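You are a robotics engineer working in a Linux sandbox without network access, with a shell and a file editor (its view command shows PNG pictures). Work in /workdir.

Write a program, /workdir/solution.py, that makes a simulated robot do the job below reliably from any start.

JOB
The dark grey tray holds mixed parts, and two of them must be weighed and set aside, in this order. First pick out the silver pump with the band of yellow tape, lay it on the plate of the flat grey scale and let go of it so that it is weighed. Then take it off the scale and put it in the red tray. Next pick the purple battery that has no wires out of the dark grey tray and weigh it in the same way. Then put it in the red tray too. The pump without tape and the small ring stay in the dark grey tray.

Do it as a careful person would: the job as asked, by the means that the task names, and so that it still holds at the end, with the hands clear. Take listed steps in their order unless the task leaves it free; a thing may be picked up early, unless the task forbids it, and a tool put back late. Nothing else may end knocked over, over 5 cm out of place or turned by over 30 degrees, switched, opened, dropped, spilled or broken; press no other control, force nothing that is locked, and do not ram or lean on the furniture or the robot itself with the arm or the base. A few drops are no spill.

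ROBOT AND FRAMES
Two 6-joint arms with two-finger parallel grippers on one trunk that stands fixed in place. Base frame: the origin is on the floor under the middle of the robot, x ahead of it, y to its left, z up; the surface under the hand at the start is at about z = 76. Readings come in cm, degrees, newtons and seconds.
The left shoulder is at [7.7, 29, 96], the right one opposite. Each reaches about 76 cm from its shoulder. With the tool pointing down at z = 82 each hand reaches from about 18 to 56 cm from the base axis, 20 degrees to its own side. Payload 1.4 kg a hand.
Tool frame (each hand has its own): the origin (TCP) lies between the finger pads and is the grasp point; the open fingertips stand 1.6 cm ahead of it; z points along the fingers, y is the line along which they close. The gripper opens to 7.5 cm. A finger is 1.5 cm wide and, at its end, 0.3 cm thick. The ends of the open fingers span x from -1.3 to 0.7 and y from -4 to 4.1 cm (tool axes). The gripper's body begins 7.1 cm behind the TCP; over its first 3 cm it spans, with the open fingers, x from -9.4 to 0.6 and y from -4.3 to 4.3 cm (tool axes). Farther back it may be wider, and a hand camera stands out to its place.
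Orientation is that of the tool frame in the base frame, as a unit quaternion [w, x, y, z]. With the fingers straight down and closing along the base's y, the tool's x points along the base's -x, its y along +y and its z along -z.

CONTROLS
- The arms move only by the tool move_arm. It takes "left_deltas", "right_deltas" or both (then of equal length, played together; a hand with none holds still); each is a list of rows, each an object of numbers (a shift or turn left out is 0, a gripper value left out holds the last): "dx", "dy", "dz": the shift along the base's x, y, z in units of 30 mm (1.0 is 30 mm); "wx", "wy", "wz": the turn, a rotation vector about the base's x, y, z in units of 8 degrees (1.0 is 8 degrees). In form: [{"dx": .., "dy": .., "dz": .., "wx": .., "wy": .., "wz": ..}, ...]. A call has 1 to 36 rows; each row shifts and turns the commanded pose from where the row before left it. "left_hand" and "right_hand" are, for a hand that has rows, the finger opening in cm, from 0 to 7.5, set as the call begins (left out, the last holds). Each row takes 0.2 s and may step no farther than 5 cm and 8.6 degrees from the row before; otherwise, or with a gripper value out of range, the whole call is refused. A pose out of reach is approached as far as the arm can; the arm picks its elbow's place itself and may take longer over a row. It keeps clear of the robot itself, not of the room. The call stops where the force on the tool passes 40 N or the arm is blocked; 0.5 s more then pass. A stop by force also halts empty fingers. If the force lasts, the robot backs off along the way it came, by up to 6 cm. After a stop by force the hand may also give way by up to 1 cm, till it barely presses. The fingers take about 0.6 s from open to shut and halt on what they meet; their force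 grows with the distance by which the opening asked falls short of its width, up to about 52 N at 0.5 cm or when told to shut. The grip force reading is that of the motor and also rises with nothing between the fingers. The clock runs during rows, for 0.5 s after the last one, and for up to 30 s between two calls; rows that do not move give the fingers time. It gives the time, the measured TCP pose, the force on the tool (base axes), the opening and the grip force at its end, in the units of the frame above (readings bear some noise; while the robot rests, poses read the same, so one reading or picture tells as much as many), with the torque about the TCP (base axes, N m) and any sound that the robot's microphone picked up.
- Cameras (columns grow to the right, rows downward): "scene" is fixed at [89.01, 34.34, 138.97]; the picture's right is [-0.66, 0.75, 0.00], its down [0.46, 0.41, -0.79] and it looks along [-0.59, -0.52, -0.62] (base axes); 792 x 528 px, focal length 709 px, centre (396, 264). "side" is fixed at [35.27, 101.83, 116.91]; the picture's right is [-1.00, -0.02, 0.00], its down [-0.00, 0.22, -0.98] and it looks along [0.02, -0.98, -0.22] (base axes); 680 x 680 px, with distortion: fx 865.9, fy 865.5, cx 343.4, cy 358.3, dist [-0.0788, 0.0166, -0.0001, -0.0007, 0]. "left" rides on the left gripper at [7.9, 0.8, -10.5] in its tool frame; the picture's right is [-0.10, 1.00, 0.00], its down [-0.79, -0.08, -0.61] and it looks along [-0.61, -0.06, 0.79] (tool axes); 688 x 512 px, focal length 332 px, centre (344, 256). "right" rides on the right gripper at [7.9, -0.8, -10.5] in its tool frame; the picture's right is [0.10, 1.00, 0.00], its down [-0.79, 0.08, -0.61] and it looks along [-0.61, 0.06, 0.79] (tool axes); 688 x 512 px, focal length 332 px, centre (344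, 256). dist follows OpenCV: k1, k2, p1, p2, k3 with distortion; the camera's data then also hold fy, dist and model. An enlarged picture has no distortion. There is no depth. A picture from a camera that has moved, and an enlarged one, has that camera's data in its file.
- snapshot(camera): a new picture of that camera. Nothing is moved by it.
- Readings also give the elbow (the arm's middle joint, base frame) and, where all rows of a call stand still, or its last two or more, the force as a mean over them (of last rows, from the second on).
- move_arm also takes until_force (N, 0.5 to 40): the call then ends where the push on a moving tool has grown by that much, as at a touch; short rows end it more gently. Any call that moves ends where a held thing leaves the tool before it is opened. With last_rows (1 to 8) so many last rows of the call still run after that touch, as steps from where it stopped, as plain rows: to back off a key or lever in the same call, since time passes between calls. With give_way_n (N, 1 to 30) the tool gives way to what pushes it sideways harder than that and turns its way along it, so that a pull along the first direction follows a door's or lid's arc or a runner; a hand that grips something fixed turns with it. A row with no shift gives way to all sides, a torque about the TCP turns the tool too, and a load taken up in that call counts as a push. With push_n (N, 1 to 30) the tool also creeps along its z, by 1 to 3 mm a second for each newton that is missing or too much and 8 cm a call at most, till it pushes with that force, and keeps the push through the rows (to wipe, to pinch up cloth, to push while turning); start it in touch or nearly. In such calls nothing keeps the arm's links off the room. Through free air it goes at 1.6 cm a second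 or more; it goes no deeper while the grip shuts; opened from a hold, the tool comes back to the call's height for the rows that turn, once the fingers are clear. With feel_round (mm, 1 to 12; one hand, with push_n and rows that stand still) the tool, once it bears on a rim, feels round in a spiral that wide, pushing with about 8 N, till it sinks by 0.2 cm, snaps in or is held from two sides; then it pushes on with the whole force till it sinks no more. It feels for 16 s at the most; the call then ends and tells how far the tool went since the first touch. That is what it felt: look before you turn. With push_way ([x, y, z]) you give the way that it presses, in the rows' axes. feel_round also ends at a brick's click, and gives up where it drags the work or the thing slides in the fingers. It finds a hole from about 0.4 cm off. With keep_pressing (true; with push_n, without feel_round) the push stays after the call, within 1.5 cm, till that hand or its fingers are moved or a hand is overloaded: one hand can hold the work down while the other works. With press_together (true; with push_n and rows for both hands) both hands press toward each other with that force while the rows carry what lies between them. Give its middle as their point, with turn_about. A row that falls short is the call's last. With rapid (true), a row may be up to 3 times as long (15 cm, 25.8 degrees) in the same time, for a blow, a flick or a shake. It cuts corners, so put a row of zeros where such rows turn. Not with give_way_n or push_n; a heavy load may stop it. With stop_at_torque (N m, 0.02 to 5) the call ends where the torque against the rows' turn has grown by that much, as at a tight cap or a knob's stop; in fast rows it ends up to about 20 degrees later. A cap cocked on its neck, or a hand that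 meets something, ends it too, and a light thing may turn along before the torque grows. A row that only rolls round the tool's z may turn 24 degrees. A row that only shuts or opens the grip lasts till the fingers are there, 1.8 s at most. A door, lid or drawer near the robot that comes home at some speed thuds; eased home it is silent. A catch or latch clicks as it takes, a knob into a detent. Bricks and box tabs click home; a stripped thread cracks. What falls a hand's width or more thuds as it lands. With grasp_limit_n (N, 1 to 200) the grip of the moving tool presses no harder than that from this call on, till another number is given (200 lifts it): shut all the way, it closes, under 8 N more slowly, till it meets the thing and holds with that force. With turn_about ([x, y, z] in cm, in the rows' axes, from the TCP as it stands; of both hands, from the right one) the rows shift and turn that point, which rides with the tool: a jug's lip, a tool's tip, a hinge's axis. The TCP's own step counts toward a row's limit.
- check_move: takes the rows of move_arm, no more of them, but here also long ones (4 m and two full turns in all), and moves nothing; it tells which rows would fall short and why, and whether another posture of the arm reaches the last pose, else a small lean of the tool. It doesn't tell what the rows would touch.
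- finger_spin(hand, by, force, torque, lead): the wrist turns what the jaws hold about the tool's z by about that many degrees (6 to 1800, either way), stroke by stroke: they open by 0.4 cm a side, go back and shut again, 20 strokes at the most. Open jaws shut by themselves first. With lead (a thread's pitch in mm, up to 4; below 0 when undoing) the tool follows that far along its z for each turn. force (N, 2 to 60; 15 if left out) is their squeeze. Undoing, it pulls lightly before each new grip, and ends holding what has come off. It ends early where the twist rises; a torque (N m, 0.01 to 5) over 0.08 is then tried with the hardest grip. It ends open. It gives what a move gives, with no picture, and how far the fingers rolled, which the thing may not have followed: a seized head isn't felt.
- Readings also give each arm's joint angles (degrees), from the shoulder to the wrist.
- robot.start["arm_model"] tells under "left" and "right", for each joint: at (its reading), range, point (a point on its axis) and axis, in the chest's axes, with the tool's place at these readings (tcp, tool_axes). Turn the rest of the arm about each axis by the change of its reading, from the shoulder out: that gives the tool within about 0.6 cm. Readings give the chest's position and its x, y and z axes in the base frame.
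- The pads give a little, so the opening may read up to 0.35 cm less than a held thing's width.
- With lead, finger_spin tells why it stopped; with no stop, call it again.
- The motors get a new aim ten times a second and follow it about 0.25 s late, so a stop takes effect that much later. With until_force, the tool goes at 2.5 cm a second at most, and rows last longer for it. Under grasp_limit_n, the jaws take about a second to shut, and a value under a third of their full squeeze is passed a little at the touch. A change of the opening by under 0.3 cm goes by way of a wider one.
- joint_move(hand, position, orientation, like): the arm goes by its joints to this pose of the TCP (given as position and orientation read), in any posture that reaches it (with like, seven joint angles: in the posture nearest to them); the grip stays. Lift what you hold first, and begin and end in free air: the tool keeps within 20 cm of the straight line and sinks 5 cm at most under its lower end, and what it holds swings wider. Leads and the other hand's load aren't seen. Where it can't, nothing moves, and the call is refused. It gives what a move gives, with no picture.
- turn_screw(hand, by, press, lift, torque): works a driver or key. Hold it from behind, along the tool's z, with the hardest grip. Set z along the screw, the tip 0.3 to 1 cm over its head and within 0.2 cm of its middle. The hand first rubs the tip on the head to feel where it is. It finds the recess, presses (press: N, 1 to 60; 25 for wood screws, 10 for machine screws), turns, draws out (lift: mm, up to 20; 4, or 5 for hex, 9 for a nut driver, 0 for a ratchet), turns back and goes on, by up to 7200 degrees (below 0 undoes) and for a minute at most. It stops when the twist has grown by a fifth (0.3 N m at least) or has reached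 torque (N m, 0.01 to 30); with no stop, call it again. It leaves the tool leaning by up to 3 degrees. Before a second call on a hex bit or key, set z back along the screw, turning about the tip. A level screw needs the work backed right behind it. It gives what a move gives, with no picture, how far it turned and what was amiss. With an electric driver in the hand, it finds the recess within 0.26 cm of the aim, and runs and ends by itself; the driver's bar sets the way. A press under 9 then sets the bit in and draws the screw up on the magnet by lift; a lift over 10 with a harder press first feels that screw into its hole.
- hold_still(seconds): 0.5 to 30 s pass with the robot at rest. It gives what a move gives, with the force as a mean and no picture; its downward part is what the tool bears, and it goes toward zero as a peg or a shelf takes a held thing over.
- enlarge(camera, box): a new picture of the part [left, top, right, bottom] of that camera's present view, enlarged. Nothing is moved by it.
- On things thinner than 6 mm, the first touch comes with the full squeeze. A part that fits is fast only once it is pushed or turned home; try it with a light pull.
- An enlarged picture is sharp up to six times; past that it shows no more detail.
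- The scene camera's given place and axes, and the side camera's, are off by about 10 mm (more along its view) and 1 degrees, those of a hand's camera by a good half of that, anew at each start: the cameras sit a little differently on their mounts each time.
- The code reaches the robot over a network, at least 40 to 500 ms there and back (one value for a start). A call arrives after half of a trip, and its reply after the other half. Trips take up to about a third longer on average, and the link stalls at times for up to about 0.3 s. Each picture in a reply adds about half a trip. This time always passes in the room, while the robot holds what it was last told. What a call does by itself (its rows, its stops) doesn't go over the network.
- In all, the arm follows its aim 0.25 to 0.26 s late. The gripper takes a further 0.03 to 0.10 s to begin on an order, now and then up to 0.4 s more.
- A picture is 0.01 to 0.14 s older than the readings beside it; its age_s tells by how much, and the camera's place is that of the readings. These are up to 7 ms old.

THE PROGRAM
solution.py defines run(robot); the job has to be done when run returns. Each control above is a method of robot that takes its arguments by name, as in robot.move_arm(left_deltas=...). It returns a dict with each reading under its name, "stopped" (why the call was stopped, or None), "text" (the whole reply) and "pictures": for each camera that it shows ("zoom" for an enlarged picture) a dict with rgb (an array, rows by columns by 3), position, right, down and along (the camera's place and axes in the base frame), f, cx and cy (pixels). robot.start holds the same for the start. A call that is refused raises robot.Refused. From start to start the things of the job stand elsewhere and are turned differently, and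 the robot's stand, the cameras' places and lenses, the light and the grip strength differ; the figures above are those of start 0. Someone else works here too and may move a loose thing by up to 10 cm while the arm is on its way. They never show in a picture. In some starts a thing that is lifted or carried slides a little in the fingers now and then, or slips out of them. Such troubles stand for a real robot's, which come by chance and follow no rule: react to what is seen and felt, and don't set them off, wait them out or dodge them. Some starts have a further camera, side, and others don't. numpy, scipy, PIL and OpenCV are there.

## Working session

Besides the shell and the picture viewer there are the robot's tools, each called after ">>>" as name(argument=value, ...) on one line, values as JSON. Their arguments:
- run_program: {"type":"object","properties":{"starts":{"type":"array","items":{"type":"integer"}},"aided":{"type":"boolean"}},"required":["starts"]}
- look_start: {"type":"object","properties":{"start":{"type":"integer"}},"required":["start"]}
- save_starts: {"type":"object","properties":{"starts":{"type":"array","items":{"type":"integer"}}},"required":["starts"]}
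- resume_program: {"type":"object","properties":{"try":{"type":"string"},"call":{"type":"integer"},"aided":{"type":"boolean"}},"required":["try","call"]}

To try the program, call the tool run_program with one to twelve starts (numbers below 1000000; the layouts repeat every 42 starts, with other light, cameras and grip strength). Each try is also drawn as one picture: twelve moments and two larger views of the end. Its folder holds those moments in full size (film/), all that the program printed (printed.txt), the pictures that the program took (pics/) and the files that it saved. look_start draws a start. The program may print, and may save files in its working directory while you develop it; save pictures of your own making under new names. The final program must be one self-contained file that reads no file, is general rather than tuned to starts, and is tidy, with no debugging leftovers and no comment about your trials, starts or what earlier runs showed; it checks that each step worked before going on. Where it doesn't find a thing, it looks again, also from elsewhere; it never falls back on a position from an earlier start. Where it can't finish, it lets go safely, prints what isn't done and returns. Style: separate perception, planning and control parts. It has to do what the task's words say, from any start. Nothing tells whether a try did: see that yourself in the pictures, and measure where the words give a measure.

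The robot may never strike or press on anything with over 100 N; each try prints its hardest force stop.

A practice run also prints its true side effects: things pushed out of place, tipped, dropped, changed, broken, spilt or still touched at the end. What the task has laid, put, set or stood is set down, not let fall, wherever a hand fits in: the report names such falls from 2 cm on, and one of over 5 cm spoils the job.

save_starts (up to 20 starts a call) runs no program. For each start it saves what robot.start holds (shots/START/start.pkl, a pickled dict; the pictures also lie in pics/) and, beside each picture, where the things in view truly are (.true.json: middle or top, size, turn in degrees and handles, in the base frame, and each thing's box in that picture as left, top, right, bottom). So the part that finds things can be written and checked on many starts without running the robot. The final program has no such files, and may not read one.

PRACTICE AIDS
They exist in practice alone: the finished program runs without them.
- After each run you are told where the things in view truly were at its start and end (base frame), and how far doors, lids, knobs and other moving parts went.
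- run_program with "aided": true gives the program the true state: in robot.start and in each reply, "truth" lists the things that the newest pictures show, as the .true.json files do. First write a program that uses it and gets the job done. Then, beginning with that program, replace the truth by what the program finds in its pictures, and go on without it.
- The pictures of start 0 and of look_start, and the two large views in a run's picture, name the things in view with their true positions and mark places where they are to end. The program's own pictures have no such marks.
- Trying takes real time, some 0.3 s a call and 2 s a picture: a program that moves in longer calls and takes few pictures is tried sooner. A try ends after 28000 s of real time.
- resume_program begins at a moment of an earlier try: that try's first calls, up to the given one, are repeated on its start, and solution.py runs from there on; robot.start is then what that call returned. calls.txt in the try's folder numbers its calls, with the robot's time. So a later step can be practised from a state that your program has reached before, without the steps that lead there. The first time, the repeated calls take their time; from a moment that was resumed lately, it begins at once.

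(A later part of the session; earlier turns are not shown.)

>>> run_program(starts=[1,4,5,7,8,12,16,21], aided=true)

```text
start 1: the program ran to its end; ended at 340 s after 221 calls; force stops 0; side effects: pump was pushed out of place; picture: runs/010_start1/film.png
truly, at the start (base frame, cm): yellow-taped pump middle [45.0, 4.5, 77.5], turned -4.0 degrees; bench scale pan top [54.8, -10.0, 77.8], turned -90.0 degrees; reject tray middle [50.3, -40.9, 78.0], turned 50.0 degrees; bare battery cell middle [50.4, 6.9, 77.0], turned -89.0 degrees; bench scale tare button middle [44.4, -15.5, 77.9], slid to -0.0 (shut 0.0, open 0.2); tester vent valve middle [57.6, 41.3, 80.9], turned to 0.0 degrees (shut 0.0, open 90.0); tester run button middle [57.6, 46.7, 80.2], slid to -0.0 (shut 0.0, open 0.3); bench scale middle [53.0, -10.0, 76.9], turned -90.0 degrees; pump tray middle [45.0, 7.0, 78.0], turned -90.0 degrees; bare pump middle [44.4, 9.6, 77.5], turned 0.0 degrees; charger power switch middle [57.6, 20.0, 80.5], turned to 0.0 degrees (shut 0.0, open 90.0); charger contact slide middle [64.0, 28.6, 81.4], slid to 1.6 (shut 0.0, open 1.6); spare bottle collar middle [50.6, 11.1, 77.1], turned -90.0 degrees
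truly, at the end (base frame, cm): yellow-taped pump middle [49.6, -42.0, 77.5], turned -41.0 degrees; bench scale pan top [54.8, -10.0, 77.8], turned -90.0 degrees; reject tray middle [50.3, -40.9, 78.0], turned 50.0 degrees; bare battery cell middle [50.1, -37.5, 77.0], turned 141.0 degrees; tester vent valve middle [57.6, 41.3, 80.9], turned to 0.0 degrees (shut 0.0, open 90.0); tester run button middle [57.6, 46.7, 80.2], slid to -0.0 (shut 0.0, open 0.3); bench scale tare button middle [44.4, -15.5, 77.9], slid to -0.0 (shut 0.0, open 0.2); charger power switch middle [57.6, 20.0, 80.5], turned to 0.0 degrees (shut 0.0, open 90.0); charger contact slide middle [64.0, 28.6, 81.4], slid to 1.6 (shut 0.0, open 1.6); bare pump middle [44.2, 7.3, 77.5], turned -1.0 degrees; spare bottle collar middle [50.6, 10.9, 77.1], turned -91.0 degrees; pump tray middle [45.0, 6.9, 78.0], turned -90.0 degrees
truly, parts that move: bench scale tare button slides from 0 (shut) to 2 (open) mm: -0 at the start, -0 to -0 on the way, -0 at the end; tester vent valve turns from 0 (shut) to 90 (open) degrees: 0 at the start, 0 to 0 on the way, 0 at the end; tester run button slides from 0 (shut) to 3 (open) mm: -0 at the start, -0 to -0 on the way, -0 at the end; charger power switch turns from 0 (shut) to 90 (open) degrees: 0 at the start, 0 to 0 on the way, 0 at the end; charger contact slide slides from 0 (shut) to 16 (open) mm: 16 at the start, 16 to 16 on the way, 16 at the end; counter zero button slides from 0 (shut) to 3 (open) mm: -0 at the start, -0 to -0 on the way, -0 at the end; red stop button slides from 0 (shut) to 3 (open) mm: -0 at the start, -0 to -0 on the way, -0 at the end; tester clamp slide slides from 0 (shut) to 20 (open) mm: 20 at the start, 20 to 20 on the way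, 20 at the end
Trying anew with the bare battery: it is not where it was

start 4: the program ran to its end; ended at 323 s after 203 calls; force stops 0; side effects: none; picture: runs/010_start4/film.png
truly, at the start (base frame, cm): yellow-taped pump middle [45.0, 4.5, 77.5], turned -4.0 degrees; bench scale pan top [54.8, -10.0, 77.8], turned -90.0 degrees; reject tray middle [55.9, -29.8, 78.0], turned 141.0 degrees; bare battery cell middle [50.4, 6.9, 77.0], turned -89.0 degrees; bench scale tare button middle [44.4, -15.5, 77.9], slid to -0.0 (shut 0.0, open 0.2); bench scale middle [53.0, -10.0, 76.9], turned -90.0 degrees; tester vent valve middle [57.6, 41.3, 80.9], turned to 0.0 degrees (shut 0.0, open 90.0); pump tray middle [45.0, 7.0, 78.0], turned -90.0 degrees; tester run button middle [57.6, 46.7, 80.2], slid to -0.0 (shut 0.0, open 0.3); bare pump middle [44.4, 9.6, 77.5], turned 0.0 degrees; spare bottle collar middle [50.6, 11.1, 77.1], turned -90.0 degrees; charger power switch middle [57.6, 20.0, 80.5], turned to 0.0 degrees (shut 0.0, open 90.0); charger contact slide middle [64.0, 28.6, 81.4], slid to 1.6 (shut 0.0, open 1.6)
truly, at the end (base frame, cm): yellow-taped pump middle [54.9, -28.8, 77.5], turned 51.0 degrees; bench scale pan top [54.8, -10.0, 77.8], turned -90.0 degrees; reject tray middle [55.9, -29.8, 78.0], turned 141.0 degrees; bare battery cell middle [56.2, -33.2, 77.0], turned -130.0 degrees; tester vent valve middle [57.6, 41.3, 80.9], turned to 0.0 degrees (shut 0.0, open 90.0); tester run button middle [57.6, 46.7, 80.2], slid to -0.0 (shut 0.0, open 0.3); bench scale tare button middle [44.4, -15.5, 77.9], slid to -0.0 (shut 0.0, open 0.2); bare pump middle [44.4, 9.6, 77.5], turned 0.0 degrees; charger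 power switch middle [57.6, 20.0, 80.5], turned to 0.0 degrees (shut 0.0, open 90.0); charger contact slide middle [64.0, 28.6, 81.4], slid to 1.6 (shut 0.0, open 1.6); spare bottle collar middle [50.6, 11.1, 77.1], turned -90.0 degrees; pump tray middle [45.0, 7.0, 78.0], turned -90.0 degrees
truly, parts that move: bench scale tare button slides from 0 (shut) to 2 (open) mm: -0 at the start, -0 to -0 on the way, -0 at the end; tester vent valve turns from 0 (shut) to 90 (open) degrees: 0 at the start, 0 to 0 on the way, 0 at the end; tester run button slides from 0 (shut) to 3 (open) mm: -0 at the start, -0 to -0 on the way, -0 at the end; charger power switch turns from 0 (shut) to 90 (open) degrees: 0 at the start, 0 to 0 on the way, 0 at the end; charger contact slide slides from 0 (shut) to 16 (open) mm: 16 at the start, 16 to 16 on the way, 16 at the end; red stop button slides from 0 (shut) to 3 (open) mm: -0 at the start, -0 to -0 on the way, -0 at the end; green start button slides from 0 (shut) to 3 (open) mm: -0 at the start, -0 to -0 on the way, -0 at the end; counter zero button slides from 0 (shut) to 3 (open) mm: -0 at the start, -0 to -0 on the way, -0 at the end

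start 5: the program ran to its end; ended at 413 s after 251 calls; force stops 0; side effects: pump was pushed out of place; reject tray was pushed out of place; picture: runs/010_start5/film.png
truly, at the start (base frame, cm): yellow-taped pump middle [50.0, 9.5, 77.5], turned -4.0 degrees; bench scale pan top [59.8, -5.0, 77.8], turned -90.0 degrees; reject tray middle [56.8, -29.0, 78.0], turned 61.0 degrees; bare battery cell middle [55.4, 11.9, 77.0], turned -89.0 degrees; bench scale tare button middle [49.4, -10.5, 77.9], slid to -0.0 (shut 0.0, open 0.2); bench scale middle [58.0, -5.0, 76.9], turned -90.0 degrees; tester vent valve middle [62.6, 46.3, 80.9], turned to 0.0 degrees (shut 0.0, open 90.0); tester run button middle [62.6, 51.7, 80.2], slid to -0.0 (shut 0.0, open 0.3); pump tray middle [50.0, 12.0, 78.0], turned -90.0 degrees; bare pump middle [49.4, 14.6, 77.5], turned 0.0 degrees
truly, at the end (base frame, cm): yellow-taped pump middle [48.8, -42.9, 77.5], turned -53.0 degrees; bench scale pan top [59.8, -5.0, 77.8], turned -90.0 degrees; reject tray middle [51.4, -40.3, 78.0], turned 38.0 degrees; bare battery cell middle [54.4, -42.0, 77.0], turned 173.0 degrees; tester vent valve middle [62.6, 46.3, 80.9], turned to 0.0 degrees (shut 0.0, open 90.0); bare pump middle [49.3, 12.8, 77.5], turned 2.0 degrees; bench scale tare button middle [49.4, -10.5, 77.9], slid to -0.0 (shut 0.0, open 0.2); pump tray middle [49.9, 12.0, 78.0], turned -91.0 degrees; charger power switch middle [62.6, 25.0, 80.5], turned to 0.0 degrees (shut 0.0, open 90.0); spare bottle collar middle [55.5, 16.0, 77.1], turned -91.0 degrees
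truly, parts that move: bench scale tare button slides from 0 (shut) to 2 (open) mm: -0 at the start, -0 to -0 on the way, -0 at the end; tester vent valve turns from 0 (shut) to 90 (open) degrees: 0 at the start, 0 to 0 on the way, 0 at the end; tester run button slides from 0 (shut) to 3 (open) mm: -0 at the start, -0 to -0 on the way, -0 at the end; charger power switch turns from 0 (shut) to 90 (open) degrees: 0 at the start, 0 to 0 on the way, 0 at the end; red stop button slides from 0 (shut) to 3 (open) mm: -0 at the start, -0 to -0 on the way, -0 at the end; counter zero button slides from 0 (shut) to 3 (open) mm: -0 at the start, -0 to -0 on the way, -0 at the end; green start button slides from 0 (shut) to 3 (open) mm: -0 at the start, -0 to -0 on the way, -0 at the end; charger contact slide slides from 0 (shut) to 16 (open) mm: 16 at the start, 16 to 16 on the way, 16 at the end
Trying anew with the bare battery: the red tray is not where it was

start 7: the program ran to its end; ended at 286 s after 212 calls; force stops 0; side effects: pump was pushed out of place; picture: runs/010_start7/film.png
truly, at the start (base frame, cm): yellow-taped pump middle [28.6, 35.0, 77.5], turned 41.0 degrees; bench scale pan top [45.8, 31.7, 77.8], turned -45.0 degrees; reject tray middle [41.6, 2.2, 78.0], turned -178.0 degrees; bare battery cell middle [30.8, 40.5, 77.0], turned -44.0 degrees; bare pump middle [24.6, 38.2, 77.5], turned 45.0 degrees; pump tray middle [26.9, 36.8, 78.0], turned -45.0 degrees; spare bottle collar middle [27.9, 43.6, 77.1], turned -45.0 degrees; bench scale tare button middle [42.4, 20.4, 77.9], slid to -0.0 (shut 0.0, open 0.2); bench scale middle [44.5, 30.4, 76.9], turned -45.0 degrees; charger power switch middle [26.6, 54.9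, 80.5], turned to 0.0 degrees (shut 0.0, open 90.0); black cell lead middle [48.5, 49.4, 76.3]; laid-out set's battery cell middle [51.9, 46.9, 76.7], turned 135.0 degrees; red cell lead middle [46.9, 52.9, 76.4]; charger contact slide middle [25.0, 65.5, 81.4], slid to 1.6 (shut 0.0, open 1.6); black motor lead middle [47.4, 55.7, 76.9]; laid-out set's pump middle [53.7, 50.9, 77.2], turned -45.0 degrees
truly, at the end (base frame, cm): yellow-taped pump middle [40.4, 1.8, 77.5], turned -87.0 degrees; bench scale pan top [45.8, 31.7, 77.8], turned -45.0 degrees; reject tray middle [41.6, 2.2, 78.0], turned -178.0 degrees; bare battery cell middle [43.9, 4.8, 77.0], turned -86.0 degrees; spare bottle collar middle [27.5, 42.8, 77.1], turned -47.0 degrees; pump tray middle [26.0, 36.0, 78.0], turned -48.0 degrees; bare pump middle [24.6, 36.1, 77.5], turned 38.0 degrees; charger power switch middle [26.6, 54.9, 80.5], turned to 0.0 degrees (shut 0.0, open 90.0); charger contact slide middle [25.0, 65.5, 81.4], slid to 1.6 (shut 0.0, open 1.6); bench scale middle [44.5, 30.4, 76.9], turned -45.0 degrees; red cell lead middle [46.9, 52.9, 76.4]; black cell lead middle [48.5, 49.4, 76.3]; bench scale tare button middle [42.4, 20.4, 77.9], slid to -0.0 (shut 0.0, open 0.2); laid-out set's switch panel middle [44.9, 59.0, 76.4], turned 45.0 degrees; laid-out set's battery cell middle [51.9, 46.9, 76.7], turned 135.0 degrees; laid-out set's pump middle [53.7, 50.9, 77.2], turned -45.0 degrees
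truly, parts that move: bench scale tare button slides from 0 (shut) to 2 (open) mm: -0 at the start, -0 to -0 on the way, -0 at the end; charger power switch turns from 0 (shut) to 90 (open) degrees: 0 at the start, 0 to 0 on the way, 0 at the end; charger contact slide slides from 0 (shut) to 16 (open) mm: 16 at the start, 16 to 16 on the way, 16 at the end
Trying anew with the taped pump: it is not where it was

start 8: the program ran to its end; ended at 279 s after 212 calls; force stops 0; side effects: none; picture: runs/010_start8/film.png
truly, at the start (base frame, cm): yellow-taped pump middle [50.0, 4.5, 77.5], turned -4.0 degrees; bench scale pan top [59.8, -10.0, 77.8], turned -90.0 degrees; reject tray middle [58.2, -38.2, 78.0], turned -85.0 degrees; bare battery cell middle [55.4, 6.9, 77.0], turned -89.0 degrees; bench scale tare button middle [49.4, -15.5, 77.9], slid to -0.0 (shut 0.0, open 0.2); bench scale middle [58.0, -10.0, 76.9], turned -90.0 degrees; tester vent valve middle [62.6, 41.3, 80.9], turned to 0.0 degrees (shut 0.0, open 90.0); tester run button middle [62.6, 46.7, 80.2], slid to -0.0 (shut 0.0, open 0.3); pump tray middle [50.0, 7.0, 78.0], turned -90.0 degrees; bare pump middle [49.4, 9.6, 77.5], turned 0.0 degrees
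truly, at the end (base frame, cm): yellow-taped pump middle [58.5, -38.1, 77.5], turned 3.0 degrees; bench scale pan top [59.8, -10.0, 77.8], turned -90.0 degrees; reject tray middle [58.1, -37.9, 78.0], turned -87.0 degrees; bare battery cell middle [55.5, -34.7, 77.0], turned -176.0 degrees; bench scale tare button middle [49.4, -15.5, 77.9], slid to -0.0 (shut 0.0, open 0.2); tester vent valve middle [62.6, 41.3, 80.9], turned to 0.0 degrees (shut 0.0, open 90.0); tester run button middle [62.6, 46.7, 80.2], slid to -0.0 (shut 0.0, open 0.3); bare pump middle [49.3, 9.5, 77.5], turned 0.0 degrees
truly, parts that move: bench scale tare button slides from 0 (shut) to 2 (open) mm: -0 at the start, -0 to -0 on the way, -0 at the end; tester vent valve turns from 0 (shut) to 90 (open) degrees: 0 at the start, 0 to 0 on the way, 0 at the end; tester run button slides from 0 (shut) to 3 (open) mm: -0 at the start, -0 to -0 on the way, -0 at the end; counter zero button slides from 0 (shut) to 3 (open) mm: -0 at the start, -0 to -0 on the way, -0 at the end; red stop button slides from 0 (shut) to 3 (open) mm: -0 at the start, -0 to -0 on the way, -0 at the end; green start button slides from 0 (shut) to 3 (open) mm: -0 at the start, -0 to -0 on the way, -0 at the end; charger power switch turns from 0 (shut) to 90 (open) degrees: 0 at the start, 0 to 0 on the way, 0 at the end; charger contact slide slides from 0 (shut) to 16 (open) mm: 16 at the start, 16 to 16 on the way, 16 at the end

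start 12: the program ran to its end; ended at 344 s after 235 calls; force stops 0; side effects: pump was pushed out of place; picture: runs/010_start12/film.png
truly, at the start (base frame, cm): yellow-taped pump middle [28.6, 35.0, 77.5], turned 41.0 degrees; bench scale pan top [45.8, 31.7, 77.8], turned -45.0 degrees; reject tray middle [45.3, 3.6, 78.0], turned -86.0 degrees; bare battery cell middle [30.8, 40.5, 77.0], turned -44.0 degrees; pump tray middle [26.9, 36.8, 78.0], turned -45.0 degrees; bare pump middle [24.6, 38.2, 77.5], turned 45.0 degrees; spare bottle collar middle [27.9, 43.6, 77.1], turned -45.0 degrees; bench scale tare button middle [42.4, 20.4, 77.9], slid to -0.0 (shut 0.0, open 0.2); bench scale middle [44.5, 30.4, 76.9], turned -45.0 degrees; charger power switch middle [26.6, 54.9, 80.5], turned to 0.0 degrees (shut 0.0, open 90.0); black cell lead middle [48.5, 49.4, 76.3]; laid-out set's battery cell middle [51.9, 46.9, 76.7], turned 135.0 degrees; red cell lead middle [46.9, 52.9, 76.4]; charger contact slide middle [25.0, 65.5, 81.4], slid to 1.6 (shut 0.0, open 1.6); black motor lead middle [47.4, 55.7, 76.9]; laid-out set's pump middle [53.7, 50.9, 77.2], turned -45.0 degrees
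truly, at the end (base frame, cm): yellow-taped pump middle [45.2, 3.6, 77.5], turned 11.0 degrees; bench scale pan top [45.8, 31.7, 77.8], turned -45.0 degrees; reject tray middle [45.3, 3.6, 78.0], turned -86.0 degrees; bare battery cell middle [48.2, 1.5, 77.0], turned 3.0 degrees; spare bottle collar middle [27.6, 42.8, 77.1], turned -46.0 degrees; pump tray middle [26.1, 36.1, 78.0], turned -48.0 degrees; bare pump middle [24.3, 36.2, 77.5], turned 44.0 degrees; charger power switch middle [26.6, 54.9, 80.5], turned to 0.0 degrees (shut 0.0, open 90.0); bench scale middle [44.5, 30.4, 76.9], turned -45.0 degrees; charger contact slide middle [25.0, 65.5, 81.4], slid to 1.6 (shut 0.0, open 1.6); black cell lead middle [48.5, 49.4, 76.3]; red cell lead middle [46.9, 52.9, 76.4]; bench scale tare button middle [42.4, 20.4, 77.9], slid to -0.0 (shut 0.0, open 0.2); black motor lead middle [47.4, 55.7, 76.9]; laid-out set's battery cell middle [51.9, 46.9, 76.7], turned 135.0 degrees; laid-out set's switch panel middle [44.9, 59.0, 76.4], turned 45.0 degrees
truly, parts that move: bench scale tare button slides from 0 (shut) to 2 (open) mm: -0 at the start, -0 to -0 on the way, -0 at the end; charger power switch turns from 0 (shut) to 90 (open) degrees: 0 at the start, 0 to 0 on the way, 0 at the end; charger contact slide slides from 0 (shut) to 16 (open) mm: 16 at the start, 16 to 16 on the way, 16 at the end
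Trying anew with the taped pump: stopped in row 8 (left hand): the held thing left the tool; the commanded pose is now the measured one

start 16: the program ran to its end; ended at 310 s after 207 calls; force stops 0; side effects: pump was pushed out of place; picture: runs/010_start16/film.png
truly, at the start (base frame, cm): yellow-taped pump middle [50.0, 14.5, 77.5], turned -4.0 degrees; bench scale pan top [59.8, 0.0, 77.8], turned -90.0 degrees; reject tray middle [60.9, -21.5, 78.0], turned 117.0 degrees; bare battery cell middle [55.4, 16.9, 77.0], turned -89.0 degrees; bench scale tare button middle [49.4, -5.5, 77.9], slid to -0.0 (shut 0.0, open 0.2); bench scale middle [58.0, 0.0, 76.9], turned -90.0 degrees; pump tray middle [50.0, 17.0, 78.0], turned -90.0 degrees; bare pump middle [49.4, 19.6, 77.5], turned 0.0 degrees; tester vent valve middle [62.6, 51.3, 80.9], turned to 0.0 degrees (shut 0.0, open 90.0); tester run button middle [62.6, 56.7, 80.2], slid to -0.0 (shut 0.0, open 0.3)
truly, at the end (base frame, cm): yellow-taped pump middle [61.5, -20.3, 77.5], turned 25.0 degrees; bench scale pan top [59.8, 0.0, 77.8], turned -90.0 degrees; reject tray middle [60.9, -21.5, 78.0], turned 117.0 degrees; bare battery cell middle [60.0, -24.7, 77.0], turned 26.0 degrees; bare pump middle [49.4, 16.7, 77.5], turned 19.0 degrees; pump tray middle [49.8, 17.0, 78.0], turned -91.0 degrees; spare bottle collar middle [55.4, 21.0, 77.1], turned -91.0 degrees; tester vent valve middle [62.6, 51.3, 80.9], turned to 0.0 degrees (shut 0.0, open 90.0); charger power switch middle [62.6, 30.0, 80.5], turned to 0.0 degrees (shut 0.0, open 90.0); tester run button middle [62.6, 56.7, 80.2], slid to -0.0 (shut 0.0, open 0.3); charger contact slide middle [69.0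, 38.6, 81.4], slid to 1.6 (shut 0.0, open 1.6)
truly, parts that move: bench scale tare button slides from 0 (shut) to 2 (open) mm: -0 at the start, -0 to -0 on the way, -0 at the end; tester vent valve turns from 0 (shut) to 90 (open) degrees: 0 at the start, 0 to 0 on the way, 0 at the end; tester run button slides from 0 (shut) to 3 (open) mm: -0 at the start, -0 to -0 on the way, -0 at the end; charger power switch turns from 0 (shut) to 90 (open) degrees: 0 at the start, 0 to 0 on the way, 0 at the end; red stop button slides from 0 (shut) to 3 (open) mm: -0 at the start, -0 to -0 on the way, -0 at the end; counter zero button slides from 0 (shut) to 3 (open) mm: -0 at the start, -0 to -0 on the way, -0 at the end; green start button slides from 0 (shut) to 3 (open) mm: -0 at the start, -0 to -0 on the way, -0 at the end; charger contact slide slides from 0 (shut) to 16 (open) mm: 16 at the start, 16 to 16 on the way, 16 at the end

start 21: the program ran to its end; ended at 377 s after 222 calls; force stops 0; side effects: none; picture: runs/010_start21/film.png
truly, at the start (base frame, cm): yellow-taped pump middle [50.0, 9.5, 77.5], turned -4.0 degrees; bench scale pan top [59.8, -5.0, 77.8], turned -90.0 degrees; reject tray middle [59.9, -31.1, 78.0], turned 46.0 degrees; bare battery cell middle [55.4, 11.9, 77.0], turned -89.0 degrees; bench scale tare button middle [49.4, -10.5, 77.9], slid to -0.0 (shut 0.0, open 0.2); bench scale middle [58.0, -5.0, 76.9], turned -90.0 degrees; pump tray middle [50.0, 12.0, 78.0], turned -90.0 degrees; bare pump middle [49.4, 14.6, 77.5], turned 0.0 degrees; tester vent valve middle [62.6, 46.3, 80.9], turned to 0.0 degrees (shut 0.0, open 90.0); tester run button middle [62.6, 51.7, 80.2], slid to -0.0 (shut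 0.0, open 0.3)
truly, at the end (base frame, cm): yellow-taped pump middle [59.5, -32.4, 77.5], turned -45.0 degrees; bench scale pan top [59.8, -5.0, 77.8], turned -90.0 degrees; reject tray middle [59.9, -31.1, 78.0], turned 46.0 degrees; bare battery cell middle [59.6, -27.9, 77.0], turned -45.0 degrees; bare pump middle [49.2, 14.5, 77.5], turned 0.0 degrees; tester vent valve middle [62.6, 46.3, 80.9], turned to 0.0 degrees (shut 0.0, open 90.0); tester run button middle [62.6, 51.7, 80.2], slid to -0.0 (shut 0.0, open 0.3); pump tray middle [49.8, 11.9, 78.0], turned -90.0 degrees; bench scale tare button middle [49.4, -10.5, 77.9], slid to -0.0 (shut 0.0, open 0.2); charger power switch middle [62.6, 25.0, 80.5], turned to 0.0 degrees (shut 0.0, open 90.0); spare bottle collar middle [55.4, 16.0, 77.1], turned -91.0 degrees
truly, parts that move: bench scale tare button slides from 0 (shut) to 2 (open) mm: -0 at the start, -0 to -0 on the way, -0 at the end; tester vent valve turns from 0 (shut) to 90 (open) degrees: 0 at the start, 0 to 0 on the way, 0 at the end; tester run button slides from 0 (shut) to 3 (open) mm: -0 at the start, -0 to -0 on the way, -0 at the end; charger power switch turns from 0 (shut) to 90 (open) degrees: 0 at the start, 0 to 0 on the way, 0 at the end; counter zero button slides from 0 (shut) to 3 (open) mm: -0 at the start, -0 to -0 on the way, -0 at the end; red stop button slides from 0 (shut) to 3 (open) mm: -0 at the start, -0 to -0 on the way, -0 at the end; green start button slides from 0 (shut) to 3 (open) mm: -0 at the start, -0 to -0 on the way, -0 at the end; charger contact slide slides from 0 (shut) to 16 (open) mm: 16 at the start, 16 to 16 on the way, 16 at the end
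Trying anew with the bare battery: it is not where it was
```

```bash
cd /workdir/runs; cat > ../dev/seg.sh <<'EOF'
#!/bin/bash
# seg.sh run from_regex to_regex
awk -v a="$2" -v b="$3" '$0~a&&!d{p=1} p{print} p&&$0~b{p=0;d=1}' /workdir/runs/$1/log.txt | sed -E "s/\('yellow'/(Y/; s/\('bare b'/(B/; s/\('bare p'/(P/; s/dark grey tray/dark/; s/ p-?0\.0\)/)/g; s/ 76\.00//g; s/ +/ /g" | cut -c1-${4:-190}
EOF
chmod +x ../dev/seg.sh; for s in 1 5 7 12 16 4 8 21; do echo == $s; grep -E "PLAN grasp bare battery -> scale|PLAN grasp taped pump -> scale" 010_start$s/log.txt | cut -c1-130; grep WATCH 010_start$s/log.txt | sed -E "s/WATCH.*\('bare p',//" | awk '{k=$2 $3 $4 $5; if(k!=l)printf "%s | ", $0; l=k} END{print ""}' | tr -s ' '; done
```

```text
== 1
  31.2 PLAN grasp taped pump -> scale ('right', '[-0.29 0.05 0.63 yaw0.0 roll-5.0 pitch25.0]', 'open 3.50', array([ 47.16,  60.68,
 178.2 PLAN grasp bare battery -> scale ('right', '[-1.07 0.39 1.17 yaw-0.0 roll-15.0 pitch25.0]', 'open 2.39', array([ 40.07,  60
 27.8 [44.4, 9.6, 77.5], 0.0) | 204.9 [44.4, 7.6, 77.5], 0.0) | 207.9 [44.4, 7.3, 77.5], 0.0) | 214.6 [44.2, 7.3, 77.5], -1.0) | 
== 5
  40.2 PLAN grasp taped pump -> scale ('right', '[-0.85 -0.05 0.61 yaw-0.0 roll5.0 pitch30.0]', 'open 3.50', array([ 46.62,  67.56
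 204.1 PLAN grasp bare battery -> scale ('right', '[-1.33 0.38 1.12 yaw-0.0 roll-15.0 pitch35.0]', 'open 2.39', array([ 37.96,  74
 36.0 [49.4, 14.6, 77.5], 0.0) | 86.9 [49.1, 14.6, 77.5], -1.0) | 237.7 [49.2, 12.8, 77.5], 2.0) | 240.7 [49.3, 12.8, 77.5], 2.0) | 
== 7
  33.7 PLAN grasp taped pump -> scale ('left', '[0.50 0.05 0.52 yaw-0.0 roll-5.0 pitch-0.0]', 'open 3.50', array([-18.23,  15.73, 
 162.1 PLAN grasp bare battery -> scale ('left', '[-0.90 0.26 1.07 yaw180.0 roll10.0 pitch5.0]', 'open 2.39', array([-10.15,  11.4
 26.0 [24.6, 38.2, 77.5], 45.0) | 54.0 [25.7, 37.0, 77.5], 45.0) | 58.9 [25.8, 36.9, 77.5], 45.0) | 61.2 [24.6, 36.2, 77.5], 38.0) | 183.6 [24.6, 36.1, 77.5], 38.0) | 
== 12
  33.1 PLAN grasp taped pump -> scale ('left', '[0.50 0.05 0.52 yaw-0.0 roll-5.0 pitch-0.0]', 'open 3.50', array([-21.37,  16.06, 
  72.6 PLAN grasp taped pump -> scale ('left', '[1.00 -0.04 0.65 yaw-0.0 roll10.0 pitch-0.0]', 'open 3.05', array([ -8.93,  16.27,
 197.1 PLAN grasp bare battery -> scale ('left', '[-0.40 0.26 1.07 yaw180.0 roll10.0 pitch5.0]', 'open 2.39', array([-13.98,  12.2
 29.7 [24.6, 38.2, 77.5], 45.0) | 54.3 [25.8, 36.9, 77.5], 45.0) | 64.7 [25.3, 36.2, 77.5], 42.0) | 91.0 [25.0, 36.5, 77.5], 41.0) | 98.7 [25.0, 36.6, 77.5], 41.0) | 101.6 [25.0, 36.7, 77.5], 43.0) | 222.7 [24.3, 36.2, 77.5], 44.0) | 
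== 16
  42.9 PLAN grasp taped pump -> scale ('left', '[-0.35 0.13 0.74 yaw0.0 roll-10.0 pitch25.0]', 'open 3.90', array([ 17.24,  37.33,
 171.0 PLAN grasp bare battery -> scale ('left', '[0.54 0.20 1.13 yaw180.0 roll10.0 pitch25.0]', 'open 2.24', array([ 11.74,  50.2
 39.8 [49.4, 19.6, 77.5], 0.0) | 70.7 [49.2, 16.6, 77.5], -1.0) | 86.0 [49.2, 17.3, 77.5], -1.0) | 193.9 [49.4, 16.7, 77.5], 19.0) | 
== 4
  32.6 PLAN grasp taped pump -> scale ('right', '[-0.29 0.13 0.62 yaw0.0 roll-5.0 pitch25.0]', 'open 3.35', array([ 46.47,  57.74,
 167.2 PLAN grasp bare battery -> scale ('right', '[-0.95 0.39 1.18 yaw-0.0 roll-15.0 pitch20.0]', 'open 2.39', array([ 40.61,  60
 28.7 [44.4, 9.6, 77.5], 0.0) | 
== 8
  46.1 PLAN grasp taped pump -> scale ('right', '[-0.35 0.05 0.61 yaw0.0 roll-5.0 pitch30.0]', 'open 3.50', array([ 44.  ,  64.32,
 163.4 PLAN grasp bare battery -> scale ('right', '[-0.70 0.39 1.15 yaw0.0 roll-15.0 pitch30.0]', 'open 2.39', array([ 34.68,  69.
 36.2 [49.4, 9.6, 77.5], 0.0) | 79.5 [49.3, 9.5, 77.5], 0.0) | 
== 21
  40.6 PLAN grasp taped pump -> scale ('right', '[-0.35 -0.05 0.61 yaw-0.0 roll5.0 pitch30.0]', 'open 3.50', array([ 45.57,  66.13
 194.0 PLAN grasp bare battery -> scale ('left', '[-0.30 0.39 1.15 yaw180.0 roll15.0 pitch30.0]', 'open 2.39', array([ 17.41,  48.
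 36.8 [49.4, 14.6, 77.5], 0.0) | 79.5 [49.2, 14.5, 77.5], 0.0) | 
```

```bash
cd /workdir/dev; ./seg.sh 010_start1 "PLAN grasp bare battery -> scale" "> lay"; ./seg.sh 010_start7 "PLAN grasp bare battery -> scale" "> lay"
```

```text
 178.2 PLAN grasp bare battery -> scale ('right', '[-1.07 0.39 1.17 yaw-0.0 roll-15.0 pitch25.0]', 'open 2.39', array([ 40.07, 60.25, 61.95, 30.73, 79.54, -51.94])) 0.9s
 178.2 > park
 186.1 #115 l 14 [27.31 40.94 97.71 yaw0.2 roll-0.1 pitch0.2] lag [ 0.31 -0.06 -0.29 -0.07 -0.23 0.23] w7.50 g0 F [3. 1. 1.]
 190.9 #116 r 19 [48.44 6.33 85.74 yaw90.5 roll-14.7 pitch25.0] lag [ 0.08 -0.36 0.35 -0.01 0.32 -0.64] w2.42 g0 F [-6. -4. -0.]
 190.9 track pic35 dark True 97/76/78 (45.27 6.57 y1.1) TRUE (45.00 7.00 y0.0) err [ 0. 0. 0.33 1.38 -1.89 0. ] 0.6s
 190.9 track_part pic35 True 93/97/100 (5.41 -0.15 1.02 y91.4 p0.1) TRUE (5.40 -0.10 1.00 y-89.0)
 190.9 > nudge [49.08 5.38 82.89 yaw92.5 roll-15.0 pitch25.1]
 194.1 #118 r 4 [49.12 5.94 83.34 yaw92.8 roll-15.7 pitch25.7] lag [ 0.12 0.21 0.8 0.74 -0.28 -0.12] w2.42 g0 F [-2. -1. 2.]
 194.1 track pic36 dark True 91/75/78 (45.38 6.47 y0.9) TRUE (45.00 7.00 y0.0) err [ 0. 0. 0.38 1.43 -1.85 0. ] 0.7s
 194.1 track_part pic36 True 91/97/100 (5.41 -0.16 1.02 y91.3 p0.1) TRUE (5.40 -0.10 1.00 y-89.0)
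 194.1 > nudge [49.06 5.25 83.39 yaw92.2 roll-15.0 pitch25.1]
 196.7 #120 r 1 [49.02 5.36 82.96 yaw92.5 roll-14.9 pitch25.2] lag [ 0.08 0.31 0.37 0.73 -0.19 0.16] w2.42 g0 F [1. 0. 0.]
 196.7 track pic37 dark True 91/74/80 (45.37 6.44 y0.9) TRUE (45.00 7.00 y0.0) err [ 0. 0. 0.36 1.41 -1.87 0. ] 0.6s
 196.7 track_part pic37 True 96/99/100 (5.41 -0.15 1.02 y91.3 p0.2) TRUE (5.40 -0.10 1.00 y-89.0)
 196.7 > nudge [49.95 5.26 80.03 yaw92.2 roll-15.0 pitch25.2]
 199.9 #122 r 4 [49.81 5.10 80.38 yaw92.0 roll-15.1 pitch24.7] lag [-0.05 0.15 0.73 0.22 -0.32 -0.11] w2.42 g0 F [-2. -1. 2.]
 199.9 track pic38 dark True 86/71/61 (45.34 6.49 y0.9) TRUE (45.00 7.00 y0.0) err [ 0. 0. 0.38 1.44 -1.91 0. ] 0.5s
 199.9 track_part pic38 True 93/93/81 (5.42 -0.18 1.02 y91.3 p0.3) TRUE (5.40 -0.10 1.00 y-89.0)
 199.9 > touch_down [50.41 5.30 78.19 yaw92.1 roll-15.0 pitch25.3]
 199.9 > nudge [50.38 5.30 78.29 yaw92.1 roll-15.0 pitch25.3]
 202.6 #124 r 3 [50.43 5.23 78.30 yaw91.8 roll-14.9 pitch25.1] lag [-0.01 0.08 0.74 0.03 -0.27 -0.43] w2.42 g0 F [-6. -4. 2.]
 203.8 #125 r 1 [50.55 5.29 78.28 yaw91.7 roll-15.0 pitch25.2] lag [ 0.02 0.13 1.07 0.14 -0.33 -0.51] w2.42 g0 F [-7. -3. 3.]
 204.9 #126 r 1 [50.57 5.27 78.29 yaw91.7 roll-14.9 pitch25.3] lag [ 0.04 0.11 0.78 0.21 -0.25 -0.49] w2.42 g0 F [-5. -3. 1.]
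 204.9 WATCH 0.09116141306213876 (Y, [49.6, -42.1, 77.5], -41.0) (B, [50.4, 6.9, 77.0], -89.0) (P, [44.4, 7.6, 77.5], 0.0)
 207.9 #128 r 5 [50.77 5.38 78.21 yaw92.0 roll-15.2 pitch25.7] lag [ 0.24 0.22 0.7 0.69 -0.47 -0.15] w1.29 g31 F [-1. 0. 2.]
 207.9 WATCH None (Y, [49.6, -42.1, 77.5], -41.0) (B, [50.7, 6.9, 77.0], -89.0) (P, [44.4, 7.3, 77.5], 0.0)
 207.9 PLAN escape [ 0.06 -1.6 -0. ]
 207.9 > nudge [50.83 3.78 78.21 yaw92.0 roll-15.2 pitch25.7] 0.4
 210.3 #130 r 5 [51.12 4.57 78.14 yaw92.1 roll-16.3 pitch26.6] lag [ 0.53 1.01 0.63 1.54 -1.51 0.22] w1.29 g31 F [-2. 0. 2.]
 210.3 > nudge [50.83 3.78 78.21 yaw92.0 roll-15.2 pitch25.7] 0.4
 211.9 #131 r 3 [51.08 3.79 78.17 yaw92.1 roll-15.7 pitch26.2] lag [ 0.78 1.02 0.59 2.02 -2.06 0.49] w1.29 g31 F [ 4. 4. -0.]
 211.9 WATCH None (Y, [49.6, -42.1, 77.5], -41.0) (B, [51.0, 5.4, 77.0], -88.0) (P, [44.4, 7.3, 77.5], 0.0)
 214.6 #133 r 7 [50.00 2.70 83.66 yaw92.5 roll-12.4 pitch24.0] lag [-0.3 -0.07 -1.37 -0.27 1.22 0.27] w1.29 g31 F [ 1. 1. -2.]
 214.6 WATCH None (Y, [49.6, -42.1, 77.5], -41.0) (B, [49.9, 4.2, 82.3], -89.0) (P, [44.2, 7.3, 77.5], -1.0)
 214.6 held_part pic39 68/82/100 68/83/100 (0.13 -0.01 -0.08 y-0.2 p0.2)
 217.2 #136 r 1 [49.98 2.72 84.57 yaw92.5 roll-12.4 pitch24.0] lag [-0.32 -0.05 -1.34 -0.27 1.22 0.27] w1.29 g31 F [-0. 0. -2.]
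 217.2 > lay bare battery scale
 162.1 PLAN grasp bare battery -> scale ('left', '[-0.90 0.26 1.07 yaw180.0 roll10.0 pitch5.0]', 'open 2.39', array([-10.15, 11.47, 144.19, 13.21, 90.92, -59.04])) 1.0s
 169.7 #119 l 10 [29.13 37.46 85.38 yaw-48.0 roll9.6 pitch4.7] lag [-0.04 -0.11 0.09 -0.02 0.45 0.4 ] w2.40 g0 F [3. 1. 1.]
 169.7 track pic38 dark True 83/87/94 (26.05 35.95 y40.5) TRUE (26.00 35.90 y42.0) err [ 0. 0. 0.11 -1.27 -2.89 0. ] 0.7s
 169.7 track_part pic38 True 61/96/100 (5.61 0.02 1.02 y91.2) TRUE (5.60 -0.06 1.00 y-89.0)
 169.7 > nudge [30.09 38.21 82.79 yaw-48.3 roll10.0 pitch5.0]
 172.7 #121 l 4 [30.22 38.16 83.04 yaw-48.3 roll10.5 pitch5.6] lag [ 0.09 -0.16 0.34 -0.12 -0.23 0.33] w2.40 g0 F [-0. -1. 2.]
 172.7 track pic39 dark True 87/87/77 (25.99 35.99 y40.8) TRUE (26.00 35.90 y42.0) err [ 0. 0. 0.16 -1.34 -2.96 0. ] 0.7s
 172.7 track_part pic39 True 67/98/100 (5.61 0.02 1.02 y90.9 p-0.1) TRUE (5.60 -0.06 1.00 y-89.0)
 172.7 > nudge [30.39 38.60 79.93 yaw-48.2 roll10.0 pitch5.1]
 175.6 #123 l 4 [30.50 38.66 80.01 yaw-48.3 roll10.2 pitch5.3] lag [ 0.2 -0.1 0.43 -0.14 -0.49 0.23] w2.40 g0 F [ 0. -2. 2.]
 175.6 track pic40 dark True 83/89/62 (26.00 35.99 y40.9) TRUE (26.00 35.90 y42.0) err [ 0. 0. 0.16 -1.36 -3.06 0. ] 0.7s
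 175.6 track_part pic40 True 73/98/100 (5.61 0.00 1.02 y91.0 p-0.2) TRUE (5.60 -0.06 1.00 y-89.0)
 175.6 > touch_down [30.65 38.82 78.09 yaw-48.1 roll10.0 pitch5.2]
 175.6 > nudge [30.63 38.80 78.19 yaw-48.1 roll10.0 pitch5.2]
 178.1 #125 l 2 [30.43 38.75 78.18 yaw-48.2 roll9.5 pitch4.8] lag [-0. -0.15 0.41 -0.22 0.11 0.2 ] w2.40 g0 F [-1. -1. 3.]
 179.2 #126 l 1 [30.43 38.78 78.15 yaw-48.2 roll9.5 pitch4.8] lag [-0.05 -0.16 0.73 -0.22 0.11 0.2 ] w2.41 g0 F [-2. -2. 8.]
 180.2 #127 l 1 [30.44 38.79 78.13 yaw-48.2 roll9.5 pitch4.8] lag [-0.08 -0.19 1.06 -0.22 0.11 0.2 ] w2.41 g1 F [-4. -3. 12.]
 181.2 #128 l 1 [30.44 38.79 78.13 yaw-48.2 roll9.5 pitch4.8] lag [-0.08 -0.19 0.76 -0.22 0.11 0.2 ] w2.41 g0 F [-3. -2. 10.]
 181.2 WATCH 0.03862122859607098 (Y, [40.4, 1.8, 77.5], -87.0) (B, [30.2, 39.6, 77.0], -47.0) (P, [24.6, 36.2, 77.5], 38.0)
 183.6 #130 l 5 [30.16 38.60 78.04 yaw-48.2 roll8.8 pitch4.7] lag [-0.36 -0.38 0.67 -0.56 0.77 0.25] w1.30 g31 F [-3. -4. 8.]
 183.6 WATCH None (Y, [40.4, 1.8, 77.5], -87.0) (B, [29.7, 39.2, 77.0], -47.0) (P, [24.6, 36.1, 77.5], 38.0)
 183.6 PLAN escape [ 0.53 -0.6 0. ]
 183.6 > nudge [30.69 38.00 78.04 yaw-48.2 roll8.8 pitch4.7] 0.4
 185.2 #132 l 3 [30.31 38.46 78.09 yaw-48.4 roll8.7 pitch3.6] lag [-0.75 0.07 0.72 0.19 1.57 0.22] w1.30 g31 F [-5. -1. 8.]
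 185.2 > nudge [30.69 38.00 78.04 yaw-48.2 roll8.8 pitch4.7] 0.4
 186.4 #133 l 2 [30.45 38.44 78.08 yaw-48.3 roll9.1 pitch3.4] lag [-0.99 0.51 0.76 1.34 2.18 0.32] w1.30 g32 F [-2. -1. 9.]
 186.4 > nudge [30.69 38.00 78.04 yaw-48.2 roll8.8 pitch4.7] 0.4
 187.7 #134 l 2 [30.55 38.41 78.08 yaw-48.2 roll9.4 pitch3.5] lag [-1.14 0.91 0.8 2.59 2.48 0.55] w1.30 g32 F [-4. 1. 8.]
 187.7 WATCH None (Y, [40.4, 1.8, 77.5], -87.0) (B, [30.0, 39.3, 77.0], -47.0) (P, [24.6, 36.1, 77.5], 38.0)
 190.1 #136 l 7 [31.28 37.61 84.65 yaw-48.4 roll9.3 pitch6.3] lag [-0.41 0.11 -0.28 0.44 0.72 -0.06] w1.30 g31 F [ 1. 0. -2.]
 190.1 WATCH None (Y, [40.4, 1.8, 77.5], -87.0) (B, [30.8, 38.4, 83.5], -47.0) (P, [24.6, 36.1, 77.5], 38.0)
 190.1 held_part pic41 81/90/100 81/90/100 (-0.27 0.01 0.02 y-0.1 p2.0)
 190.1 > lay bare battery scale
```

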